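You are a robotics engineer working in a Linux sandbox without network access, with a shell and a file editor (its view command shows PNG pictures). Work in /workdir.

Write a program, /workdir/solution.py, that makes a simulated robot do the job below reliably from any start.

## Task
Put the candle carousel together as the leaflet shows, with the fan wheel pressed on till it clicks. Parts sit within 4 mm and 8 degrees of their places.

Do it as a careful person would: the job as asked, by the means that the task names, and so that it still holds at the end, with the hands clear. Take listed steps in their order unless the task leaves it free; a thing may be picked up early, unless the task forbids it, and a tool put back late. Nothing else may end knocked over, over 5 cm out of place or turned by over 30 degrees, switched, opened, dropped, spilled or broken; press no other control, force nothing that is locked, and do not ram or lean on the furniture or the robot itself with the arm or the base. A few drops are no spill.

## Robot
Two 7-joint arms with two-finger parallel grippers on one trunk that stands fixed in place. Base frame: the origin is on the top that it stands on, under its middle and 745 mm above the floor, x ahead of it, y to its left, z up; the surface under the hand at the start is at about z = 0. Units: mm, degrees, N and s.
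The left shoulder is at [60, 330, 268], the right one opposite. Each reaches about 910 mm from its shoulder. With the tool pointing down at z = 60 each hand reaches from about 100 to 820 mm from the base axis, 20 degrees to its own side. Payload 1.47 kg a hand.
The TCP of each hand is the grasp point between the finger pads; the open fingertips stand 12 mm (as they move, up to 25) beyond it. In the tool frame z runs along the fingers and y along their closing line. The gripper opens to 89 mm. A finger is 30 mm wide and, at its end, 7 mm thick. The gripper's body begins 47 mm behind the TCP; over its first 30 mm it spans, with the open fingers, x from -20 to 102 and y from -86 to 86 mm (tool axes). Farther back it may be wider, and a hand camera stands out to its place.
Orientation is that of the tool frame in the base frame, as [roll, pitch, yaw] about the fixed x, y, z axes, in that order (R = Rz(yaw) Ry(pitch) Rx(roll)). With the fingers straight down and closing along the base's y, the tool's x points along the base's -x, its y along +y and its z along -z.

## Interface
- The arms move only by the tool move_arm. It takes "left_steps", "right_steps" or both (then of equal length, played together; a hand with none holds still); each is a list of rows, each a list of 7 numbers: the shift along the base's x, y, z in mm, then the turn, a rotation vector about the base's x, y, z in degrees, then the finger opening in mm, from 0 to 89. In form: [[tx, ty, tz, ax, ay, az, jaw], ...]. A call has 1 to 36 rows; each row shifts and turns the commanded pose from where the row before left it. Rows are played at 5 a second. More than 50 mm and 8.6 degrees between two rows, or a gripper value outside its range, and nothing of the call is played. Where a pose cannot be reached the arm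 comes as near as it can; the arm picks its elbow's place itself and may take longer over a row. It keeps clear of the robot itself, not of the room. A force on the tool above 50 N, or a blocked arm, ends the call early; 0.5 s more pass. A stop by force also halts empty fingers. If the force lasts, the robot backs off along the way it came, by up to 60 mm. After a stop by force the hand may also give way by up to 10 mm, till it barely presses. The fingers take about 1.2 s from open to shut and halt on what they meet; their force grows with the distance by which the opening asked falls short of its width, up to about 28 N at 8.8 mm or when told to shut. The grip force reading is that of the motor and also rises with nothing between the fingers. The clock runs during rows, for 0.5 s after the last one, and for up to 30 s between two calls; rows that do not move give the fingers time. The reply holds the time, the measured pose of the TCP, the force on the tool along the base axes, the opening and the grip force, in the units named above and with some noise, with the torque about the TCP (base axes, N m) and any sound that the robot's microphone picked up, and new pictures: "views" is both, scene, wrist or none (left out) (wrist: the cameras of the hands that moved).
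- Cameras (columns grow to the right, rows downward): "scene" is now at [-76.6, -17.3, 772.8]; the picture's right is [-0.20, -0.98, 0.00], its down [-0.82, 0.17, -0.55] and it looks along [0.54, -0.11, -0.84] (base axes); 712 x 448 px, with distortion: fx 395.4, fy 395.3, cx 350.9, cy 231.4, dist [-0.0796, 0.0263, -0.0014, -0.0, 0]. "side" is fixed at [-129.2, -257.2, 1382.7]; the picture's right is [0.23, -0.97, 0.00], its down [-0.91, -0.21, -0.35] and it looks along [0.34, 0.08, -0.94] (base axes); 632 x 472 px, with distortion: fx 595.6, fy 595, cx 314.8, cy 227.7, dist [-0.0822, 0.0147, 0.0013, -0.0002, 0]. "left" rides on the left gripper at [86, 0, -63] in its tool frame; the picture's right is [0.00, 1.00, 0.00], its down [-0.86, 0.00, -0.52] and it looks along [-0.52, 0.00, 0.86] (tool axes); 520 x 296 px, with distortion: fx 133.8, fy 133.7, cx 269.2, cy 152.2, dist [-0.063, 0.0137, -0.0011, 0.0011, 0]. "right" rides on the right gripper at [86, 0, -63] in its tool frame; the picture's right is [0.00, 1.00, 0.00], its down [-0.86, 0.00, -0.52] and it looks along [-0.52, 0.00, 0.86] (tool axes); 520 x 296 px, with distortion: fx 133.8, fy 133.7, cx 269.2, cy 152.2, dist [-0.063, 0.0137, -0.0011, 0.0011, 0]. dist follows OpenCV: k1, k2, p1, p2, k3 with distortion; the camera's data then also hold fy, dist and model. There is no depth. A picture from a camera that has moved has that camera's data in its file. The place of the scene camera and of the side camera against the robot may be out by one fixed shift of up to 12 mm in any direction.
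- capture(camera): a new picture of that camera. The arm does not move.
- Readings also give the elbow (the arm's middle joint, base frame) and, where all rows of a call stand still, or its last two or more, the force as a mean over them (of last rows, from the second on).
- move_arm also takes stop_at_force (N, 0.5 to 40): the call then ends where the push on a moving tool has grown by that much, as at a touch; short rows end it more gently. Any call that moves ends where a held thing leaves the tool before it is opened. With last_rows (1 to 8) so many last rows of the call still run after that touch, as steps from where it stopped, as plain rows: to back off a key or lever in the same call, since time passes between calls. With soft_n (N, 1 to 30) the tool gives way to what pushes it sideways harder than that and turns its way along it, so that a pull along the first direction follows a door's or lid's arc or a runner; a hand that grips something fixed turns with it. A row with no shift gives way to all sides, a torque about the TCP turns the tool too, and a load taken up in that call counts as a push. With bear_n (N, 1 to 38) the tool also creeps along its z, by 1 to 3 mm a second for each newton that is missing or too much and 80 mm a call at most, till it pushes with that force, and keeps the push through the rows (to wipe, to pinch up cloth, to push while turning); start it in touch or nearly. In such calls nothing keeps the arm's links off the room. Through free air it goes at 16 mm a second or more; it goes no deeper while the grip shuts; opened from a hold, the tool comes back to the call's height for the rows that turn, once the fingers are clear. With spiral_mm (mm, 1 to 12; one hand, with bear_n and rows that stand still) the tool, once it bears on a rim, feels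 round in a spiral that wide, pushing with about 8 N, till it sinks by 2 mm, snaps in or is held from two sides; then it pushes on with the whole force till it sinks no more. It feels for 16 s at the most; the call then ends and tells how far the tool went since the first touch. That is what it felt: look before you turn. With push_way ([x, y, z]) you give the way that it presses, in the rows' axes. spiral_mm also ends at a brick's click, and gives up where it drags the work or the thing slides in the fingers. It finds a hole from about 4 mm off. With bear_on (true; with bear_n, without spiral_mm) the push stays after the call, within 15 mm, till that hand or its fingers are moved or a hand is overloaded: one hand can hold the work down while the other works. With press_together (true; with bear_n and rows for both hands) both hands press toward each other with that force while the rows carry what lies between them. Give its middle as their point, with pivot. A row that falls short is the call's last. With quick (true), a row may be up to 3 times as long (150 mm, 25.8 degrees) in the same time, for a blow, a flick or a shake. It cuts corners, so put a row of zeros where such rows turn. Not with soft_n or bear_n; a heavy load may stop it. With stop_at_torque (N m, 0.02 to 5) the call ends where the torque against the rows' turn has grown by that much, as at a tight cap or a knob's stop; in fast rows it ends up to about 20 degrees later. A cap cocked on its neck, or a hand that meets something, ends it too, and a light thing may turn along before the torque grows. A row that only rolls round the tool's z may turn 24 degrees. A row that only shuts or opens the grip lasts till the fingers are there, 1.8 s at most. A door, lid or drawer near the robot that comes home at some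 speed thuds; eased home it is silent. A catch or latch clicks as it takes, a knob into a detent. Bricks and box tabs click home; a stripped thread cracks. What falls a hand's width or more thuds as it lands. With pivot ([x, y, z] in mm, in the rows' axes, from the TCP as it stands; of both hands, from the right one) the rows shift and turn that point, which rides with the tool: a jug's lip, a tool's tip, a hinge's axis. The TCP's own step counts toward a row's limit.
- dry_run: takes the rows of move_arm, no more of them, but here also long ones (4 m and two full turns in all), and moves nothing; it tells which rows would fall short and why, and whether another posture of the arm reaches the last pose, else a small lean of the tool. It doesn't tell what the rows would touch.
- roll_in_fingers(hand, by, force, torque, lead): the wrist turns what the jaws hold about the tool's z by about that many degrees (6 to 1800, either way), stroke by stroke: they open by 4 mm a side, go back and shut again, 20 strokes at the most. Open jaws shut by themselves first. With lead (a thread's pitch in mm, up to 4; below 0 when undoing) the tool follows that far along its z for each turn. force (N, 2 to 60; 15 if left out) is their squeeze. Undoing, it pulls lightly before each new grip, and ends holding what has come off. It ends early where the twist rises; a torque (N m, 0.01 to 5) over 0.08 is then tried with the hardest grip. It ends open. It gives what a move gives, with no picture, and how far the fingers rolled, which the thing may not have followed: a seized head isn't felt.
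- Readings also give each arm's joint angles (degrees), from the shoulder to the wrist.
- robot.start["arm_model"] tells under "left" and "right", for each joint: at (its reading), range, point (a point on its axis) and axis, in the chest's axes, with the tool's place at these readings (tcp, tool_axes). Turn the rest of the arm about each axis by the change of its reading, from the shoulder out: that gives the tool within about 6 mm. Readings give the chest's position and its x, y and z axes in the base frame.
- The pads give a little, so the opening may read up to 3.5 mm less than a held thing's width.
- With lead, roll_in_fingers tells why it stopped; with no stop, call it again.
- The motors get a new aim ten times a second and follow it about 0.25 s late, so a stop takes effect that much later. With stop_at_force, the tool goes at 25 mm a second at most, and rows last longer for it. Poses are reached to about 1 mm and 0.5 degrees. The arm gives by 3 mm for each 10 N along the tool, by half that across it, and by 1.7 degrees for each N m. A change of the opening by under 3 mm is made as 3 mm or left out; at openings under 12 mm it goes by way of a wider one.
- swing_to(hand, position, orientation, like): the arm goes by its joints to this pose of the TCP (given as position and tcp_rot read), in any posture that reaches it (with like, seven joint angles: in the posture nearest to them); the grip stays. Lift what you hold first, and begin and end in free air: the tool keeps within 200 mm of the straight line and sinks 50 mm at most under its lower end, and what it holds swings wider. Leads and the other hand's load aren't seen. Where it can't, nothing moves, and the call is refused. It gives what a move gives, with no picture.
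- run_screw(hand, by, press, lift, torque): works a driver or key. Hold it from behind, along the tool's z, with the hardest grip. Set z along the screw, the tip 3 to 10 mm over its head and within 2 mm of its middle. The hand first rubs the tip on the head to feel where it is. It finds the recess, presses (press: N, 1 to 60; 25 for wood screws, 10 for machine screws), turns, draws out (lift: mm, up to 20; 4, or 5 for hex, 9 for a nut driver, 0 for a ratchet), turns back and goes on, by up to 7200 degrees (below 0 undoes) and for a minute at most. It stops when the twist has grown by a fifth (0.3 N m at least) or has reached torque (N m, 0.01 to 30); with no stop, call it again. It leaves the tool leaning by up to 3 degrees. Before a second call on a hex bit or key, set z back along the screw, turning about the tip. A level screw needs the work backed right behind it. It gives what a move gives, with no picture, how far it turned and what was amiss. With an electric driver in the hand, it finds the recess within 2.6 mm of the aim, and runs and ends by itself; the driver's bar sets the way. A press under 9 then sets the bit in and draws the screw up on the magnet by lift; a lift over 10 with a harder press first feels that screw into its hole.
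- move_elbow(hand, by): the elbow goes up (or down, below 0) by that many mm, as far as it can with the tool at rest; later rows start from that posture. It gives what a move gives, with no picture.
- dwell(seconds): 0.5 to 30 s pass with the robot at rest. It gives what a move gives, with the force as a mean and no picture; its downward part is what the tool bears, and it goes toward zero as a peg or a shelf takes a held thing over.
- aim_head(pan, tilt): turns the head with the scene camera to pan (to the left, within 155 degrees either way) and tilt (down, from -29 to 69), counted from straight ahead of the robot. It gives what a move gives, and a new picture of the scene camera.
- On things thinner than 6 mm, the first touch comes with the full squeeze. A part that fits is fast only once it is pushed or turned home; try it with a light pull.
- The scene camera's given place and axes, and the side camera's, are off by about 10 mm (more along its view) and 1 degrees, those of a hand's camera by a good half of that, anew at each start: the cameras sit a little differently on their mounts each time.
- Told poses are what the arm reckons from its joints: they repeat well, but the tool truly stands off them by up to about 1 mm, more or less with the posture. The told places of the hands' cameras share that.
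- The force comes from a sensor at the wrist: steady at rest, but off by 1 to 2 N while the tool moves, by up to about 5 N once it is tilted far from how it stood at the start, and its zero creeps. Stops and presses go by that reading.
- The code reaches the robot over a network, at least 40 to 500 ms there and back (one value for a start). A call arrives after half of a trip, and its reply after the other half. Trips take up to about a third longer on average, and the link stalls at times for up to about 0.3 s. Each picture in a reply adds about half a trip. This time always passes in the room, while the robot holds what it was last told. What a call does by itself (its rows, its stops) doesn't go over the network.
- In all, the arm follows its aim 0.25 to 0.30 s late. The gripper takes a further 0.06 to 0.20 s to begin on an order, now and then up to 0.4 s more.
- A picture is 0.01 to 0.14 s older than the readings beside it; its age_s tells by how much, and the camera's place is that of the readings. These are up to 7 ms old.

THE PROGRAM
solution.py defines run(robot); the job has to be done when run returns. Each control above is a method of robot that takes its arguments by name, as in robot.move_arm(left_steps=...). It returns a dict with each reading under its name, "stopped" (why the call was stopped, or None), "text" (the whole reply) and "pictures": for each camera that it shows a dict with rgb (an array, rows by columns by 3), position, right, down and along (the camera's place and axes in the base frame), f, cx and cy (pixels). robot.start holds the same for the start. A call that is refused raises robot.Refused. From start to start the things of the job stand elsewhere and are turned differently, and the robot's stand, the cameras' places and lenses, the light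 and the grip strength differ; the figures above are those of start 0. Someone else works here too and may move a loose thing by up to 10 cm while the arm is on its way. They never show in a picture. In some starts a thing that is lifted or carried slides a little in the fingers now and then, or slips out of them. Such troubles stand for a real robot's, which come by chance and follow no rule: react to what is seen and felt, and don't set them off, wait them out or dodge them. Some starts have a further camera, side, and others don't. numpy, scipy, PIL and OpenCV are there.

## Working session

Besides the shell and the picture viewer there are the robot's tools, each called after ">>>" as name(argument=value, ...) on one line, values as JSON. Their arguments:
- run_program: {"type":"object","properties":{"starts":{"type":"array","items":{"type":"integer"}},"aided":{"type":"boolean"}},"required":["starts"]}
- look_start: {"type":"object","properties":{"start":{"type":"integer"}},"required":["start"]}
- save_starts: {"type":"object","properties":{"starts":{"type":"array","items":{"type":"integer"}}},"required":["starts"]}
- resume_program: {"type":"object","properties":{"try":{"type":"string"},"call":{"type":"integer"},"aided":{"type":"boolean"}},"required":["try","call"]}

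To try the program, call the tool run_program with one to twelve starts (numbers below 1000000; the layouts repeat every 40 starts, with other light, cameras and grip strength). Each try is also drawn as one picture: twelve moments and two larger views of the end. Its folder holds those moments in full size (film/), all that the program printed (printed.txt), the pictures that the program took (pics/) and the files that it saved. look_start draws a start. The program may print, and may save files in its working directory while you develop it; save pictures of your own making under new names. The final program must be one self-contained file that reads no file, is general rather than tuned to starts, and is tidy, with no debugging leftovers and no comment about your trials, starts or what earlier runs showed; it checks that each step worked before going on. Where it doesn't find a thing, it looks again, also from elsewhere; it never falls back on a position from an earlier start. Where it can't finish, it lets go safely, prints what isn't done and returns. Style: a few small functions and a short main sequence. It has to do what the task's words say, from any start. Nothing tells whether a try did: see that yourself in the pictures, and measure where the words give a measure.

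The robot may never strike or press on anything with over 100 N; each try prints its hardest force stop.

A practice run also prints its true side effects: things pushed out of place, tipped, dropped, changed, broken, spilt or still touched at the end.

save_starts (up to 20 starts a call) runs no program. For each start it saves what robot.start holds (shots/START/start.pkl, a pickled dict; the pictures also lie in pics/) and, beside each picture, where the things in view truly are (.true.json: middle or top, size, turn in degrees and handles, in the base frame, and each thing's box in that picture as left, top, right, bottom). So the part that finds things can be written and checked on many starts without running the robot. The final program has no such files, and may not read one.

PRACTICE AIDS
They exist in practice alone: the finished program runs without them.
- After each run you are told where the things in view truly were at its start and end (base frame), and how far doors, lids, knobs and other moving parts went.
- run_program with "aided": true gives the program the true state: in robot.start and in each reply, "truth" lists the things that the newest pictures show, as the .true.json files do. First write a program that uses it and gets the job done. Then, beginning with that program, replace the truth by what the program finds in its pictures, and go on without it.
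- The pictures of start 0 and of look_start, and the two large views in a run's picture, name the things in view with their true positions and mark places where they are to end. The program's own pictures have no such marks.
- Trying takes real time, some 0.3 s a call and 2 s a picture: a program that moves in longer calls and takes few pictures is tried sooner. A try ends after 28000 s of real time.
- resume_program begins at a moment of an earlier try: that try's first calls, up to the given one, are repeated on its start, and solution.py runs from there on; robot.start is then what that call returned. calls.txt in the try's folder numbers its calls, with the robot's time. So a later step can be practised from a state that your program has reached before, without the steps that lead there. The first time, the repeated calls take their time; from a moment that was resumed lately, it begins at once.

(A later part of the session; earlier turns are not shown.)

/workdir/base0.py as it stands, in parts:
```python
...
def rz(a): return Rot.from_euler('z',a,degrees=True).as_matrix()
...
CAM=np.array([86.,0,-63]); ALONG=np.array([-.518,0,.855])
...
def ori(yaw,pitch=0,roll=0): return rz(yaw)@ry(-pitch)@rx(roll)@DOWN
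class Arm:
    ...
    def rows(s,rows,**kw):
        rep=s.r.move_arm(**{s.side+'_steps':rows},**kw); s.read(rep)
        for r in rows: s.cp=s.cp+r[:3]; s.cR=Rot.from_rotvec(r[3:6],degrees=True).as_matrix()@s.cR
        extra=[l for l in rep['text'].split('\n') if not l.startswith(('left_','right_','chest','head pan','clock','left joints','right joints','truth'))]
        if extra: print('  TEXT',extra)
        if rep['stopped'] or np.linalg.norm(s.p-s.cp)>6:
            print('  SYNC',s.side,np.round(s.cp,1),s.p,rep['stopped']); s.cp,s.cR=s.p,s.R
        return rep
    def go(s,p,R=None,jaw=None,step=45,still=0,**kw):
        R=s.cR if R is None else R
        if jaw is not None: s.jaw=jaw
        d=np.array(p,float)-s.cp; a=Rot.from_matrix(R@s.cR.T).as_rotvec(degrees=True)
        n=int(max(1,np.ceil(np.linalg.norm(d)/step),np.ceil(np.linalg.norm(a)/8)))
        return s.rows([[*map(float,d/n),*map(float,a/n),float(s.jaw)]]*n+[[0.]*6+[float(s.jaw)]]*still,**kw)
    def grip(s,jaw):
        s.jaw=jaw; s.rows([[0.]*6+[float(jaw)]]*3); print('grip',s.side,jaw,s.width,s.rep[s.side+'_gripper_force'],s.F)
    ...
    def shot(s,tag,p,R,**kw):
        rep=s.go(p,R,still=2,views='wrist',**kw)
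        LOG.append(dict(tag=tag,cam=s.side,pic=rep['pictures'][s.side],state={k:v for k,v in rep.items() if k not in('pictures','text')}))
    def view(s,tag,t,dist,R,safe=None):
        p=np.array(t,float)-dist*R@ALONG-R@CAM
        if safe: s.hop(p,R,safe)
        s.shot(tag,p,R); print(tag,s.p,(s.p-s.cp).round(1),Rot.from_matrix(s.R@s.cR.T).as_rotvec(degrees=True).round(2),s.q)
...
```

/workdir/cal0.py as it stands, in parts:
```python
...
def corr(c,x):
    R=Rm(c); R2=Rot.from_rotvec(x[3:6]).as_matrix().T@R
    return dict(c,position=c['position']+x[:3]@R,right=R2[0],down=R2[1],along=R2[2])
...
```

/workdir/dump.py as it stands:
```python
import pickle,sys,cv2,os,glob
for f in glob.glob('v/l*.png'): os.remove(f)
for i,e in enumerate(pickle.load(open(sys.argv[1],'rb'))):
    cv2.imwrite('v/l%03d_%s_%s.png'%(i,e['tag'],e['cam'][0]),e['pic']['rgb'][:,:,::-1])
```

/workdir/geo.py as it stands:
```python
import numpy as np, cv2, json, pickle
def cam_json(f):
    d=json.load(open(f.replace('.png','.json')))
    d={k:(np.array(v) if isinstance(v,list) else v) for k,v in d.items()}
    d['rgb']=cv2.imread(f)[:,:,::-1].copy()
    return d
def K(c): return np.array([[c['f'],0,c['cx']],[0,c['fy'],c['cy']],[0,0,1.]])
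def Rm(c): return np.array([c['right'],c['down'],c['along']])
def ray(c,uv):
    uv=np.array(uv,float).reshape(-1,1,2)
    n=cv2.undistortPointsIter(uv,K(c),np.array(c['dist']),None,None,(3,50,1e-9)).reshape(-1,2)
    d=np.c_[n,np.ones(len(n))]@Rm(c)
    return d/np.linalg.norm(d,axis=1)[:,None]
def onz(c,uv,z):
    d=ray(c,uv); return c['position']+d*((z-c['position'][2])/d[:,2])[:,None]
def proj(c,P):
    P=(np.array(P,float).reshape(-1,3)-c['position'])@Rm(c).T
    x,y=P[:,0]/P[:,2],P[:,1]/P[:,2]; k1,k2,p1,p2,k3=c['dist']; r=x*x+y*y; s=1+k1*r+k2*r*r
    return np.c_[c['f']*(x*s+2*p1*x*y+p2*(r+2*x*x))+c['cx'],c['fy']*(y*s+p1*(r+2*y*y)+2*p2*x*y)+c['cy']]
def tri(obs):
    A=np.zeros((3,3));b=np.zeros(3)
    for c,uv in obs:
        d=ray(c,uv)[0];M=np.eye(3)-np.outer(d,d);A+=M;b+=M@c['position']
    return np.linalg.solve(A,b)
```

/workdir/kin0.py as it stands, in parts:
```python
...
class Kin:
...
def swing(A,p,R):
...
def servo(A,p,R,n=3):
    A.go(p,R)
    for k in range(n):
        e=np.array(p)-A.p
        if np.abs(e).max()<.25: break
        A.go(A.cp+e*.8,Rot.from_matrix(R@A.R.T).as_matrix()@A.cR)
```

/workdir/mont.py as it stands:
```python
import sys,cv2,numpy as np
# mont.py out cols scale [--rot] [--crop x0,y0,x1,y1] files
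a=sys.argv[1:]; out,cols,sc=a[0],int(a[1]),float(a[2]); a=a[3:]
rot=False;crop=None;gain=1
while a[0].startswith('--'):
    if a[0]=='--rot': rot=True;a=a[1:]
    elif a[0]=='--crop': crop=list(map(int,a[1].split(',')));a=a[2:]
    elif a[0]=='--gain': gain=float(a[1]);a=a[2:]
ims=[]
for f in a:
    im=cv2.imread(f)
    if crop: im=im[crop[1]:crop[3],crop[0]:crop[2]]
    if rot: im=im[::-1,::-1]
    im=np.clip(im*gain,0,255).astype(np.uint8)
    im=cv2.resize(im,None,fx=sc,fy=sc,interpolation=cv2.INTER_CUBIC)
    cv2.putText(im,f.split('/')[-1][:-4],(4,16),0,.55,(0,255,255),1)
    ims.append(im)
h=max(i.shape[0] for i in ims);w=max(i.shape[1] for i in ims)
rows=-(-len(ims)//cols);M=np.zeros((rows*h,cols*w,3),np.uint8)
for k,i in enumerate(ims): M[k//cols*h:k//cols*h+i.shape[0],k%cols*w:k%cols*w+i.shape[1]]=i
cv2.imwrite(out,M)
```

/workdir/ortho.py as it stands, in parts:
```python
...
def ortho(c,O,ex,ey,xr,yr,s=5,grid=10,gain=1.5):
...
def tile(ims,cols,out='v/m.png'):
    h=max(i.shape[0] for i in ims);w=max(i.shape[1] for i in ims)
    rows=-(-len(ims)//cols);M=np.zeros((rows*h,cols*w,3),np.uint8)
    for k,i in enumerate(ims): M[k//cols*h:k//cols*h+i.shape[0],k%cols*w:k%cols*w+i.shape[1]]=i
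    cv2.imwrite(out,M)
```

>>> run_program(starts=[0], aided=true)

```text
start 0: the program ran to its end; ended at 295 s after 145 calls; force stops 2, the hardest at 58 N; side effects: cc leaflet is still touched; picture: runs/007_start0/film.png
truly, at the start (base frame, mm): carousel base middle [324.0, -53.0, 9.0], turned -88.0 degrees; red turntable middle [470.0, 130.0, 87.0], turned -90.0 degrees; wooden fir middle [259.0, 93.0, 31.0], turned -85.0 degrees; wooden snowman middle [365.0, 319.0, 28.0], turned -110.0 degrees; wooden bell middle [254.0, 138.0, 25.0], turned -90.0 degrees; turned post middle [500.0, 225.0, 71.0], turned -90.0 degrees; red candle middle [368.0, 105.0, 41.0], turned -90.0 degrees; turned post middle [470.0, 280.0, 71.0], turned -90.0 degrees; red candle middle [368.0, 165.0, 41.0], turned -90.0 degrees; turned post middle [435.0, 225.0, 71.0], turned -90.0 degrees; red candle middle [368.0, 225.0, 41.0], turned -90.0 degrees; green crown piece middle [340.0, -242.0, 31.0], turned -29.0 degrees; fan vane middle [397.0, -528.0, 9.0], turned -81.0 degrees; fan vane middle [340.0, -391.0, 29.0], turned 91.0 degrees; fan vane middle [384.0, -390.0, 29.0], turned 91.0 degrees; fan vane middle [608.0, -436.0, 9.0], turned -36.0 degrees
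truly, at the end (base frame, mm): carousel base middle [324.0, -53.0, 9.0], turned -88.0 degrees; red turntable middle [244.0, -140.0, 38.0], turned -165.0 degrees; wooden fir middle [259.0, 93.0, 31.0], turned -84.0 degrees; wooden snowman middle [365.0, 319.0, 28.0], turned -110.0 degrees; wooden bell middle [254.0, 139.0, 25.0], turned -90.0 degrees; turned post middle [500.0, 225.0, 71.0], turned -90.0 degrees; red candle middle [368.0, 105.0, 41.0], turned -89.0 degrees; turned post middle [470.0, 280.0, 71.0], turned -90.0 degrees; red candle middle [368.0, 165.0, 41.0], turned -90.0 degrees; turned post middle [435.0, 225.0, 71.0], turned -92.0 degrees; red candle middle [368.0, 225.0, 41.0], turned -90.0 degrees; green crown piece middle [340.0, -242.0, 31.0], turned -29.0 degrees; fan vane middle [397.0, -528.0, 9.0], turned -81.0 degrees; fan vane middle [340.0, -391.0, 29.0], turned 91.0 degrees; fan vane middle [384.0, -390.0, 29.0], turned 91.0 degrees; fan vane middle [608.0, -436.0, 9.0], turned -36.0 degrees
4] [-55. -29.  52. 115.  23.  84. 151.] [-54. -29.  52. 115.  23.  84. 151.] 0.14 None []
  TEXT ['stops so far: 1, the hardest at 50 N', 'stopped in row 6 (right hand): the force on the tool passed its limit at 50 N (the readings are from after the stop); the commanded pose is now the measured one']
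  SYNC right [ 603.4 -250.    85.3] [ 587.1 -250.    98.8] stopped in row 6 (right hand): the force on the tool passed its limit at 50 N (the readings are from after the stop); the commanded pose is now the measured one
leaf [ 587.1 -250.    98.8] [0. 0. 0.] [0. 0. 0.] [-119.1, -45.1, 115.0, 103.4, 44.3, 67.7, 159.7]
  TEXT ['stops so far: 2, the hardest at 58 N', 'stopped in row 4 (right hand): the force on the tool passed its limit at 58 N (the readings are from after the stop); the commanded pose is now the measured one']
  SYNC right [ 603.4 -120.    85.3] [ 588.1 -165.2   95.7] stopped in row 4 (right hand): the force on the tool passed its limit at 58 N (the readings are from after the stop); the commanded pose is now the measured one
leaf [ 588.1 -165.2   95.7] [0. 0. 0.] [0. 0. 0.] [-114.6, -48.5, 116.9, 97.3, 45.3, 70.5, 170.5]
  TEXT ['right hand out of reach, approached as far as the arm can: row 4 (row 4: joint 7 at its end (1 is at the shoulder); short by 36.0 mm and 1.0 degrees)', 'stops so far: 2, the hardest at 58 N']
  SYNC right [699.9 -90.  263.5] [ 658.3 -118.5  200.9] None
leaf [ 658.3 -118.5  200.9] [0. 0. 0.] [0. 0. 0.] [-132.6, -74.4, 82.3, 50.1, 81.3, 114.2, 175.0]
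  TEXT ['right hand out of reach, approached as far as the arm can: row 1 (row 1: joint 7 at its end (1 is at the shoulder); short by 36.0 mm and 1.0 degrees)', 'stops so far: 2, the hardest at 58 N']
  SYNC right [ 699.9 -150.   263.5] [ 661.  -121.4  204.2] None
leaf [ 661.  -121.4  204.2] [0. 0. 0.] [0. 0. 0.] [-134.7, -78.3, 73.0, 48.7, 90.9, 118.8, 175.0]
  TEXT ['stops so far: 2, the hardest at 58 N']
  SYNC right [ 659.1 -120.   183.5] [ 659.8 -121.4  194. ] None
leaf [ 659.8 -121.4  194. ] [0. 0. 0.] [0. 0. 0.] [-134.3, -79.0, 73.9, 49.8, 91.0, 118.6, 174.5]
  TEXT ['stops so far: 2, the hardest at 58 N', 'stopped in row 3 (right hand): the held thing left the tool; the commanded pose is now the measured one']
  SYNC right [ 659.1 -260.   183.5] [ 656.7 -204.6  184.1] stopped in row 3 (right hand): the held thing left the tool; the commanded pose is now the measured one
leaf [ 656.7 -204.6  184.1] [0. 0. 0.] [0. 0. 0.] [-134.6, -80.5, 74.1, 61.4, 86.8, 118.6, 161.0]
```

```bash
cd /workdir; cut -c1-260 runs/007_start0/printed.txt | head -70
```

```text
swing right [ 350. -250.  380.] [-0.4 -0.1  0.3] [ 21. -59.   2. 147. -11.  64.  25.] [ 20. -59.   2. 146. -10.  64.  24.] 0.0 None []
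grip right 30 30.1 0.1 [ 0.5  0.6 -0.2]
swing left [470. 129. 260.] [0.3 0.3 0.1] [ 26.  -4.   0. 116.  -0.  68. -64.] [ 20.  -4.   6. 116.   0.  68. -64.] 0.0 None []
grip left 0 8.0 27.9 [-0.2 -0.2 -0.4]
solution.py:112: UserWarning: Gimbal lock detected. Setting third angle to zero since it is not possible to uniquely determine all angles.
  pick(L,p,ori(yaw),op,0); show(L,R,tag,offs); back(L,p,ori(yaw),op)
swing left [350.  20. 290.] [ 0.1  0.4 -0.1] [ 28. -16. -13. 156. 100.  77.  38.] [ 27. -16. -12. 156. 100.  78.  38.] 0.05 None []
  TEXT ['heard: thud', 'stopped in row 7 (left hand): the held thing left the tool; the commanded pose is now the measured one']
  SYNC right [309.1 -30.  291.7] [308.6 -29.2 291.5] stopped in row 7 (left hand): the held thing left the tool; the commanded pose is now the measured one
turntable [308.6 -29.2 291.5] [0. 0. 0.] [0. 0. 0.] [18.9, -38.2, 37.8, 142.1, -3.0, 50.7, 55.5]
turntable [ 308.8 -109.8  291.5] [-0.3  0.2 -0.2] [0.09 0.1  0.15] [24.2, -51.4, 25.7, 153.2, -1.8, 52.4, 45.6]
turntable [ 308.8 -149.9  290.9] [-0.3  0.1 -0.8] [-0.   0.2  0.1] [25.1, -58.1, 20.0, 157.7, -2.7, 54.2, 40.7]
swing left [470. 129. 260.] [ 0.2 -0.6 -0.1] [ 26.  -4.   0. 116.  -0.  68. -64.] [ 28.  -3.  -2. 115.  -0.  68. -64.] 0.0 None []
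back [469.6 129.1 165.6] [-0.5  0.   0. ]
grip left 30 30.1 0.1 [-0.4  0.1 -0.1]
swing left [435. 224. 260.] [ 0.8 -0.9  0. ] [ 16. -17.   0. 129.  -0.  68. -74.] [ 16. -16.   0. 128.   0.  68. -74.] 0.0 None []
grip left 0 17.8 27.9 [ 0.  -0.2  0.1]
swing left [350.  20. 290.] [-0.2  0.2  0.4] [ 28. -16. -13. 156. 100.  77.  38.] [ 26. -16. -11. 156. 100.  78.  38.] 0.05 None []
post [308.5  -9.8 282.1] [-0.6  0.2  0.4] [-0.   0.2  0.1] [16.2, -35.2, 42.0, 140.5, -3.3, 49.0, 57.9]
post [308.5 -59.7 282. ] [-0.6  0.3  0.3] [-0.   0.2  0.1] [20.8, -43.2, 34.0, 148.0, -1.3, 49.4, 51.7]
post [ 309.2 -110.1  282.1] [ 0.1 -0.1  0.4] [-0.   0.2  0.1] [23.7, -51.4, 26.6, 154.6, -1.0, 50.9, 45.6]
swing left [435. 224. 260.] [-0.1  0.3 -0.2] [ 16. -17.   0. 129.  -0.  68. -74.] [ 18. -16.  -2. 129.  -0.  68. -74.] 0.0 None []
  TEXT ["stopped in row 1 (left hand): the force on the tool changed by as much as was asked; the commanded pose now lies on the row's line, as far along as the tool got"]
  SYNC left [435. 224. 139.] [435.  223.8 151.7] stopped in row 1 (left hand): the force on the tool changed by as much as was asked; the commanded pose now lies on the row's line, as far along as the tool got
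back [435.  223.8 151.7] [-0.3  0.2 -0.3]
grip left 30 29.7 0.0 [-0.4 -0.1 -0.2]
swing left [368. 104. 260.] [-0.6 -0.4  0. ] [ 36. -18.   0. 130.  -0.  68. -54.] [ 36. -18.   1. 130.   0.  68. -54.] 0.0 None []
grip left 0 14.0 28.3 [-0.6 -0.1 -0.1]
swing left [350.  20. 290.] [ 0.  -0.1 -0.1] [ 28. -16. -13. 156. 100.  77.  38.] [ 27. -16. -12. 156. 100.  78.  38.] 0.05 None []
candle [308.2 -19.5 276.7] [-0.8  0.5  0. ] [-0.   0.2  0.1] [16.5, -37.0, 41.3, 142.8, -2.1, 48.1, 56.5]
candle [308.3 -49.8 276.8] [-0.7  0.2  0.1] [-0.   0.2  0.1] [19.4, -41.8, 36.4, 147.4, -0.8, 48.4, 52.8]
swing left [368. 104. 260.] [0.  0.3 0.6] [ 36. -18.   0. 130.  -0.  68. -54.] [ 35. -18.   1. 130.   0.  68. -54.] 0.0 None []
  TEXT ["stopped in row 1 (left hand): the force on the tool changed by as much as was asked; the commanded pose now lies on the row's line, as far along as the tool got"]
  SYNC left [368. 104.  77.] [368.3 104.8  89.8] stopped in row 1 (left hand): the force on the tool changed by as much as was asked; the commanded pose now lies on the row's line, as far along as the tool got
back [368.3 104.8  89.8] [-0.2  0.3 -0.7]
grip left 30 29.7 0.1 [ 0.1  0.2 -0.4]
swing left [259.  92. 260.] [-0.4 -0.1 -0.3] [ 50. -33.   0. 142.  -0.  71. -40.] [ 49. -33.   1. 142.   0.  71. -40.] 0.0 None []
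grip left 0 21.7 28.0 [-0.5 -0.2  0.1]
swing left [350.  20. 290.] [0.2 0.1 0.1] [ 28. -16. -13. 156. 100.  77.  38.] [ 28. -16. -13. 156. 100.  78.  38.] 0.05 None []
fir [308.3 -10.1 276.2] [-0.7 -0.1 -0.5] [-0.   0.2  0.1] [15.7, -35.3, 42.8, 141.3, -2.8, 48.1, 57.9]
fir [309.  -24.8 276. ] [-0.   0.2 -0.7] [-0.   0.2  0.1] [17.2, -37.6, 40.3, 143.6, -2.1, 48.0, 56.0]
swing left [259.  92. 260.] [-0.3 -0.2  0.4] [ 50. -33.   0. 142.  -0.  71. -40.] [ 48. -33.   2. 142.   1.  71. -41.] 0.0 None []
  TEXT ["stopped in row 1 (left hand): the force on the tool changed by as much as was asked; the commanded pose now lies on the row's line, as far along as the tool got"]
  SYNC left [259.  92.  51.] [258.7  92.3  51.3] stopped in row 1 (left hand): the force on the tool changed by as much as was asked; the commanded pose now lies on the row's line, as far along as the tool got
back [258.7  92.3  51.3] [-0.3  0.3  0. ]
grip left 40 39.9 0.1 [-0.3  0.4  0. ]
swing left [365. 318. 260.] [-0.1  0.5  0.2] [  2. -34.   0. 142.  -0.  72. -88.] [  3. -34.  -1. 142.  -1.  72. -87.] 0.0 None []
grip left 0 17.5 28.1 [-0.2  0.  -0.1]
swing left [350.  20. 290.] [-0.1 -0.3  0. ] [ 28. -16. -13. 156. 100.  77.  38.] [ 26. -15. -11. 156. 100.  78.  38.] 0.05 None []
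snowman [307.9  -9.8 276. ] [-1.1  0.2 -0.7] [-0.   0.2  0.1] [15.0, -35.7, 43.4, 141.3, -2.1, 48.1, 57.5]
snowman [308.1 -34.  275.9] [-0.9  1.  -0.8] [-0.   0.2  0.1] [17.6, -39.5, 39.3, 145.1, -0.9, 48.1, 54.4]
swing left [365. 318. 260.] [-0.3 -0.1  0.4] [  2. -34.   0. 142.  -0.  72. -88.] [  4. -34.  -2. 142.  -1.  72. -87.] 0.0 None []
  TEXT ["stopped in row 1 (left hand): the force on the tool changed by as much as was asked; the commanded pose now lies on the row's line, as far along as the tool got"]
  SYNC left [365. 318.  68.] [364.6 317.7  68. ] stopped in row 1 (left hand): the force on the tool changed by as much as was asked; the commanded pose now lies on the row's line, as far along as the tool got
back [364.6 317.7  68. ] [-0.5 -0.1 -0.2]
grip left 40 39.5 0.0 [-0.4  0.1 -0.3]
swing left [254. 137. 260.] [-0.6 -0.2  0.2] [ 45. -41.   0. 147.  -0.  75. -45.] [ 45. -41.   0. 147.   0.  74. -45.] 0.0 None []
grip left 0 18.5 27.7 [-0.2  0.4 -0.2]
swing left [350.  20. 290.] [-0.1  0.1  0.3] [ 28. -16. -13. 156. 100.  77.  38.] [ 28. -16. -13. 156. 100.  78.  38.] 0.05 None []
bell [307.9  -9.4 275.7] [-1.1  0.6 -1. ] [-0.   0.2  0.1] [14.3, -36.0, 44.0, 141.3, -1.5, 48.0, 57.0]
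bell [308.4 -24.4 276.1] [-0.6  0.6 -0.6] [-0.   0.2  0.1] [16.0, -38.3, 41.4, 143.6, -0.7, 48.0, 55.1]
swing left [254. 137. 260.] [-0.1 -0.4  0.5] [ 45. -41.   0. 147.  -0.  75. -45.] [ 45. -41.  -0. 146.   0.  75. -45.] 0.0 None []
  TEXT ["stopped in row 1 (left hand): the force on the tool changed by as much as was asked; the commanded pose now lies on the row's line, as far along as the tool got"]
  SYNC left [254. 137.  50.] [254.  137.3  50.1] stopped in row 1 (left hand): the force on the tool changed by as much as was asked; the commanded pose now lies on the row's line, as far along as the tool got
back [254.  137.3  50.1] [-0.1  0.3 -0.1]
grip left 40 39.9 0.0 [-0.2  0.2 -0.1]
swing left [482. 353. 260.] [ 0.   0.7 -0.5] [ -3. -10.   0. 122.  -0.  68. -93.] [ -3. -10.  -0. 122.   0.  68. -93.] 0.0 None []
grip left 0 17.1 27.9 [-0.4  0.2  0.2]
swing left [350.  20. 290.] [ 0.2  0.  -0.1] [ 28. -16. -13. 156. 100.  77.  38.] [ 28. -16. -13. 156. 100.  78.  38.] 0.05 None []
finial [307.9  -8.8 276.3] [-1.1  1.2 -0.4] [0.  0.2 0. ] [13.8, -36.1, 44.4, 141.1, -1.0, 48.1, 56.7]
```

```bash
cd /workdir; python3 -c "
from ortho import *
L=pickle.load(open('runs/007_start0/log.pkl','rb')); x=np.load('cal1_right.npy')
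print([(i,e['tag']) for i,e in enumerate(L)])
def o(i,yr,s,xr=(-22,22)): return ortho(corr(L[i]['pic'],x),np.array(L[i]['state']['left_position']),np.array([-1,0,0]),[0,1,0],xr,yr,s,5,1.3)
ims=[o(5,(-70,10),10),o(6,(-100,-20),10),o(7,(-150,-70),10),o(9,(-70,10),10),o(10,(-100,-20),10)]+[o(i,(-65,15),10) for i in (13,16,19,22)]
tile(ims,5)
"
```

```text
[(0, 'own'), (1, 'turntable'), (2, 'turntable'), (3, 'turntable'), (4, 'own'), (5, 'post'), (6, 'post'), (7, 'post'), (8, 'own'), (9, 'candle'), (10, 'candle'), (11, 'own'), (12, 'fir'), (13, 'fir'), (14, 'own'), (15, 'snowman'), (16, 'snowman'), (17, 'own'), (18, 'bell'), (19, 'bell'), (20, 'own'), (21, 'finial'), (22, 'finial'), (23, 'leaf'), (24, 'leaf'), (25, 'leaf'), (26, 'leaf'), (27, 'leaf'), (28, 'leaf')]
```

View /workdir/v/m.png

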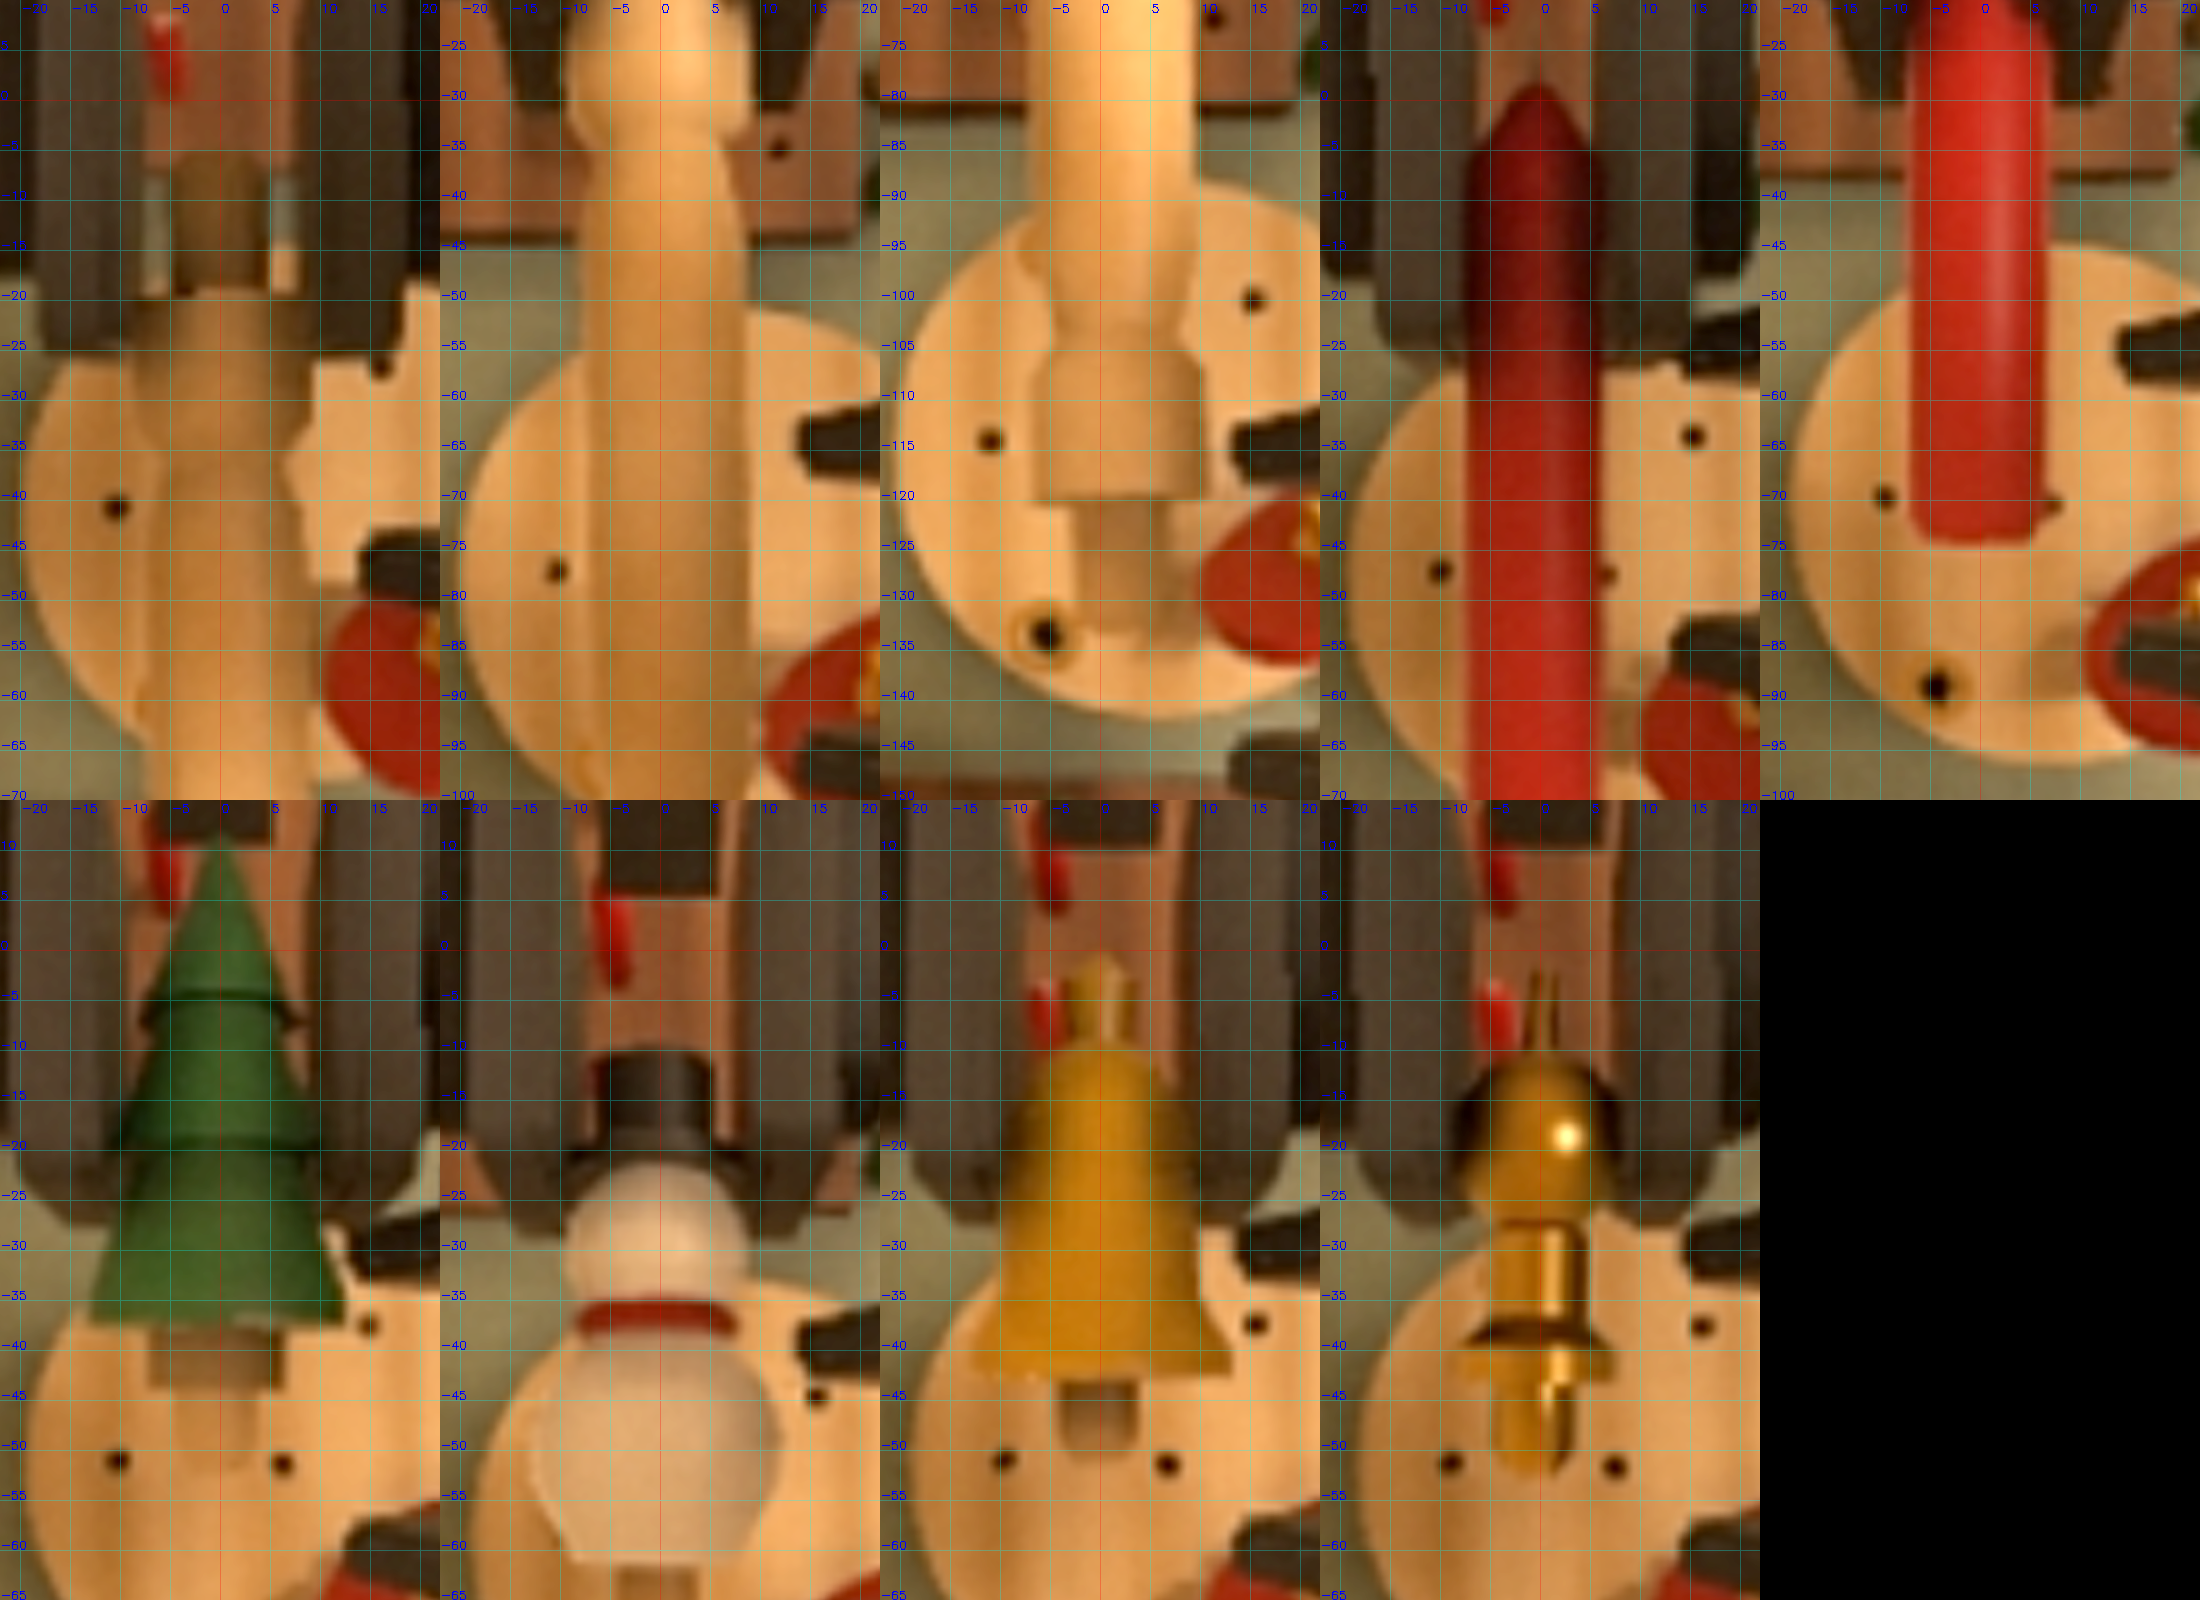

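```bash
cd /workdir; python3 dump.py runs/007_start0/log.pkl; python3 mont.py v/m.png 2 3 --rot --gain 1.4 --crop 110,0,410,230 v/l023* v/l024* v/l025* v/l028*;  python3 mont.py v/m2.png 4 2.4 --rot --gain 1.4 --crop 170,60,370,260 v/l*own* v/l001*
```

```text
(no output)
```

View /workdir/v/m.png

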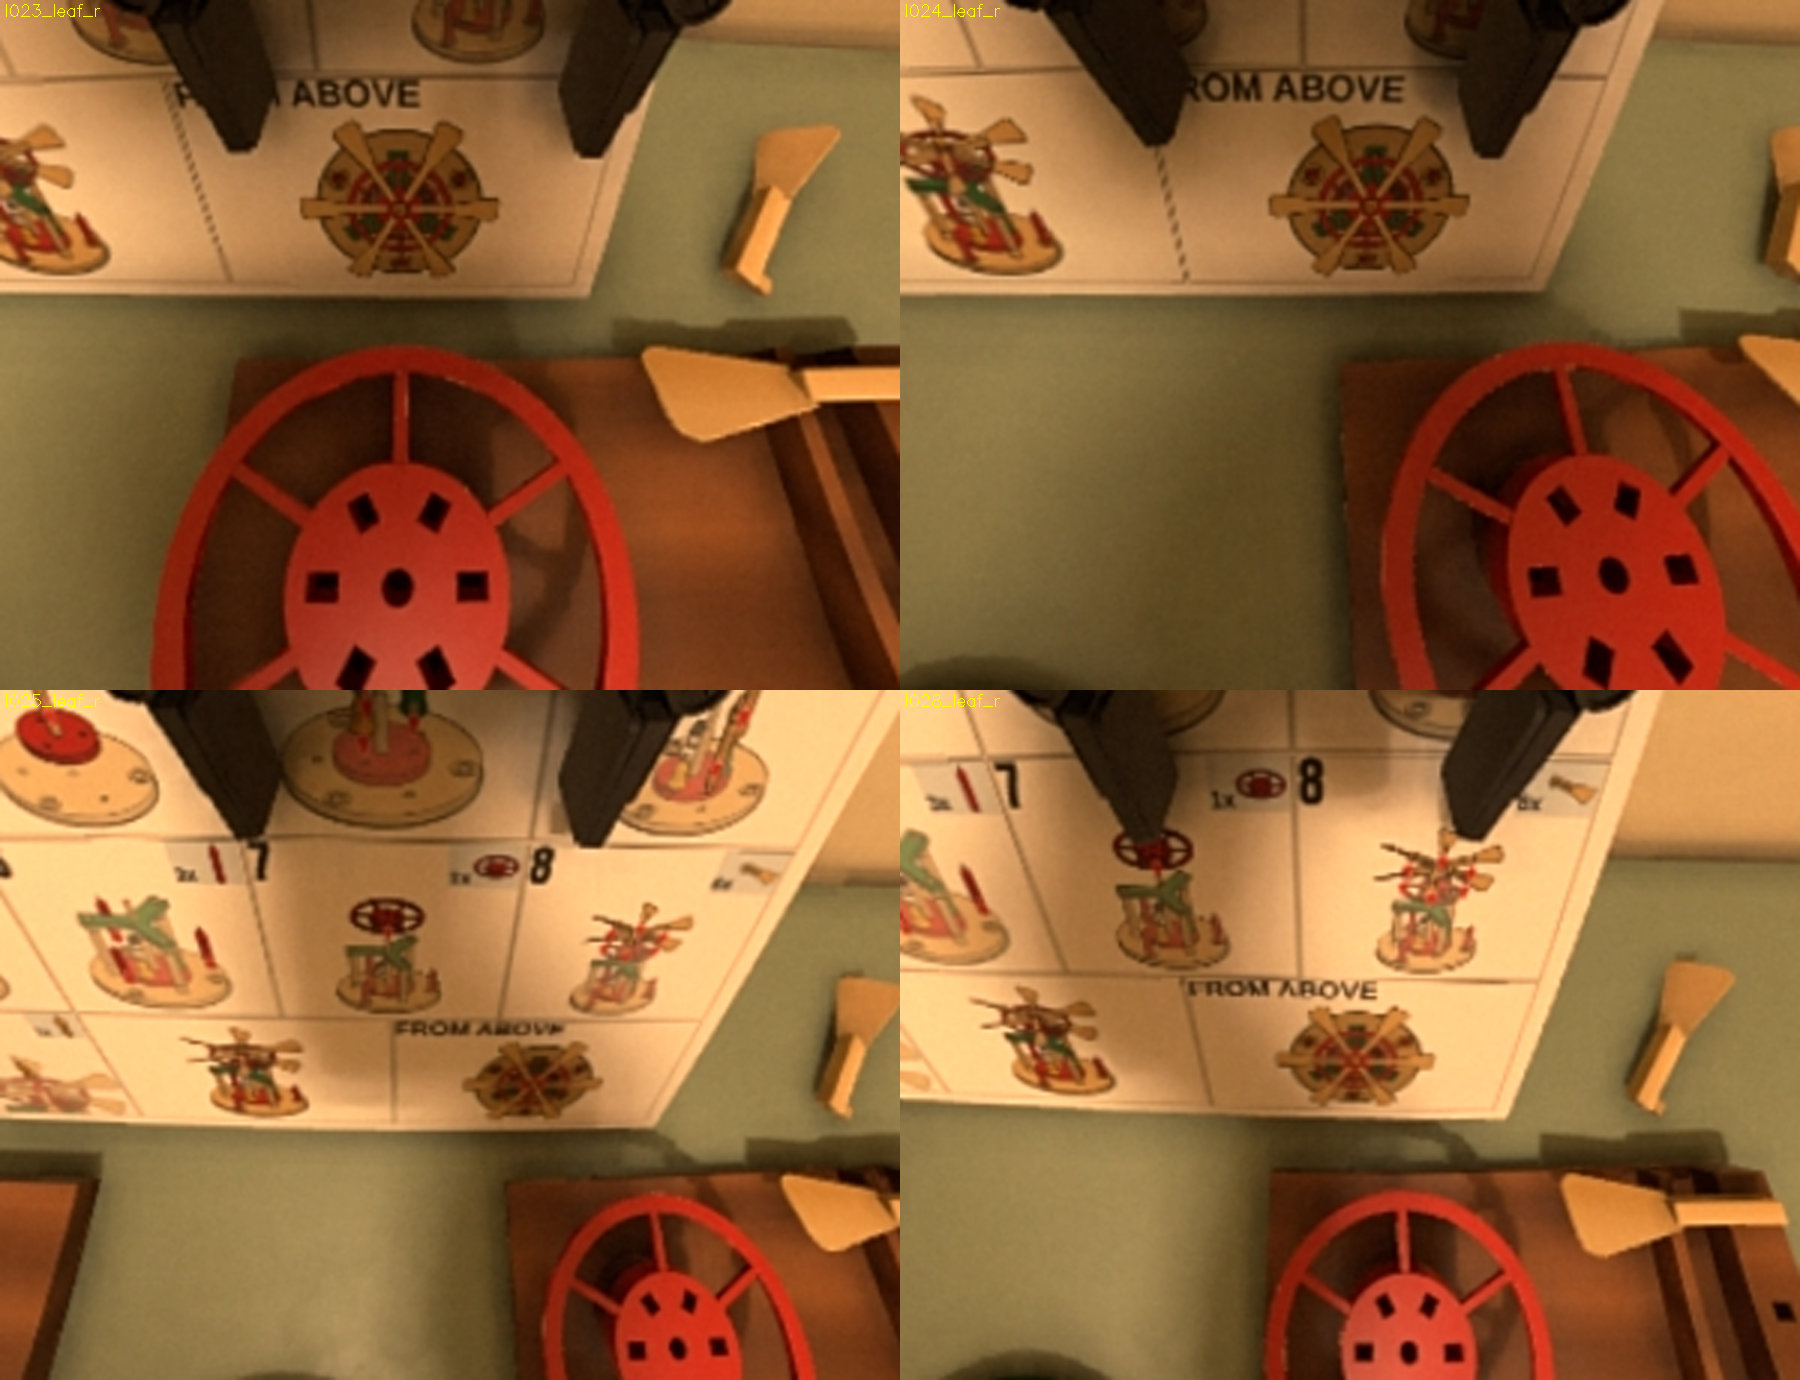

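View /workdir/v/m2.png

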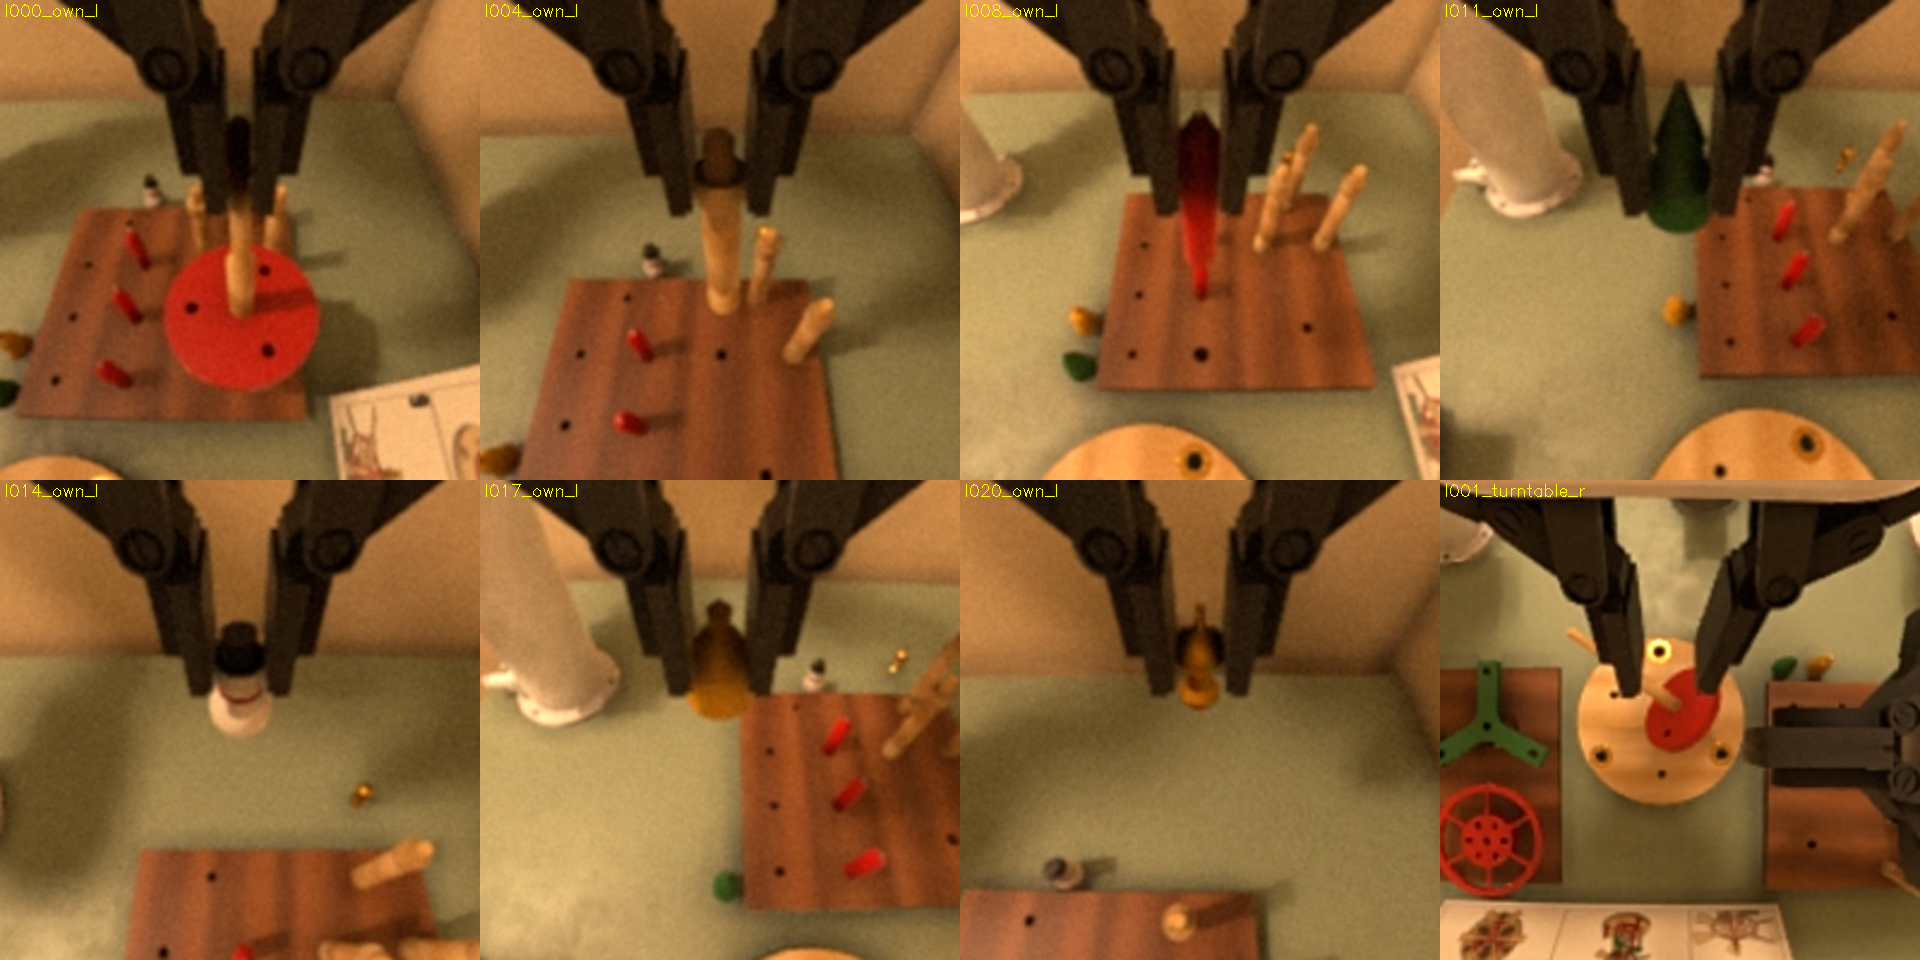

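```bash
cd /workdir
cat > e5.py <<'E'
def pick(A,p,R,open_,close,safe=260):
    p=np.array(p,float); swing(A,[*(p-60*R[:,2])[:2],safe],R); A.go(p-60*R[:,2],jaw=open_); servo(A,p,R); A.grip(close); A.go([*p[:2],safe])
def push(A,p,f,n=1,**kw):
    A.go(p,stop_at_force=f,**kw); A.r.dwell(seconds=.5); print('push',A.p,'want',np.round(p,1),A.F)
def steps(A,n,d):
    for k in range(n):
        A.rows([[0,0,-d,0,0,0,float(A.jaw)]]+[[0,0,0,0,0,0,float(A.jaw)]]*2); print('   ',A.p,A.F,A.rep[A.side+'_moment'])
        if A.F[2]>10: break
def main(robot):
    L,R=Arm(robot,'left'),Arm(robot,'right')
    L.kin,R.kin=Kin(robot.start,'left'),Kin(robot.start,'right')
    swing(R,[350,-350,330],ori(180))
    B=np.array([323.8,-54.8,0])
    pick(L,[470,129,140],ori(90),30,0)
    swing(L,B+[0,0,200],ori(90))
    swing(R,[324,-190,130],ori(90,35)); R.view('tt',B+[0,0,90],190,ori(90,40)); 
    servo(L,B+[0,0,155],ori(90)); R.view('tt',B+[0,0,35],170,ori(90,35))
    steps(L,14,1.5); L.grip(30); L.go(B+[0,0,260]); swing(L,[330,330,300],ori(90))
    for yaw,pitch,d,z in [(90,35,150,50),(90,45,200,110)]: R.view('tt',B+[0,0,z],d,ori(yaw,pitch))
    for yaw in (90,180,250):
        Rv=ori(yaw,0); t=B+[0,0,30]; p=t-235*Rv@ALONG-Rv@CAM; swing(R,[*p[:2],260],Rv); R.view('tt',t,235,Rv)
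    swing(R,[400,-330,260],ori(90,30)); R.view('wh',[464,-248,40],135,ori(90,25))
    R.go([400,-390,200]); swing(R,[384,-405,200],ori(90))
    pick(R,[384,-419,57],ori(90),20,0)
    for nm,Rh in (('v1',ori(90)),('v2',ori(0)@rz(0)),('v3',ori(180)),('v4',ori(270))):
        if nm=='v2': continue
        swing(R,[380,-130,330],Rh)
        if nm=='v1': swing(L,[380,80,330],ori(270,45))
        L.view(nm,[380,-130,300],190,ori(270,59)); R.shot(nm,R.cp,R.cR)
E
cat base0.py kin0.py e5.py > solution.py
```

```text
(no output)
```

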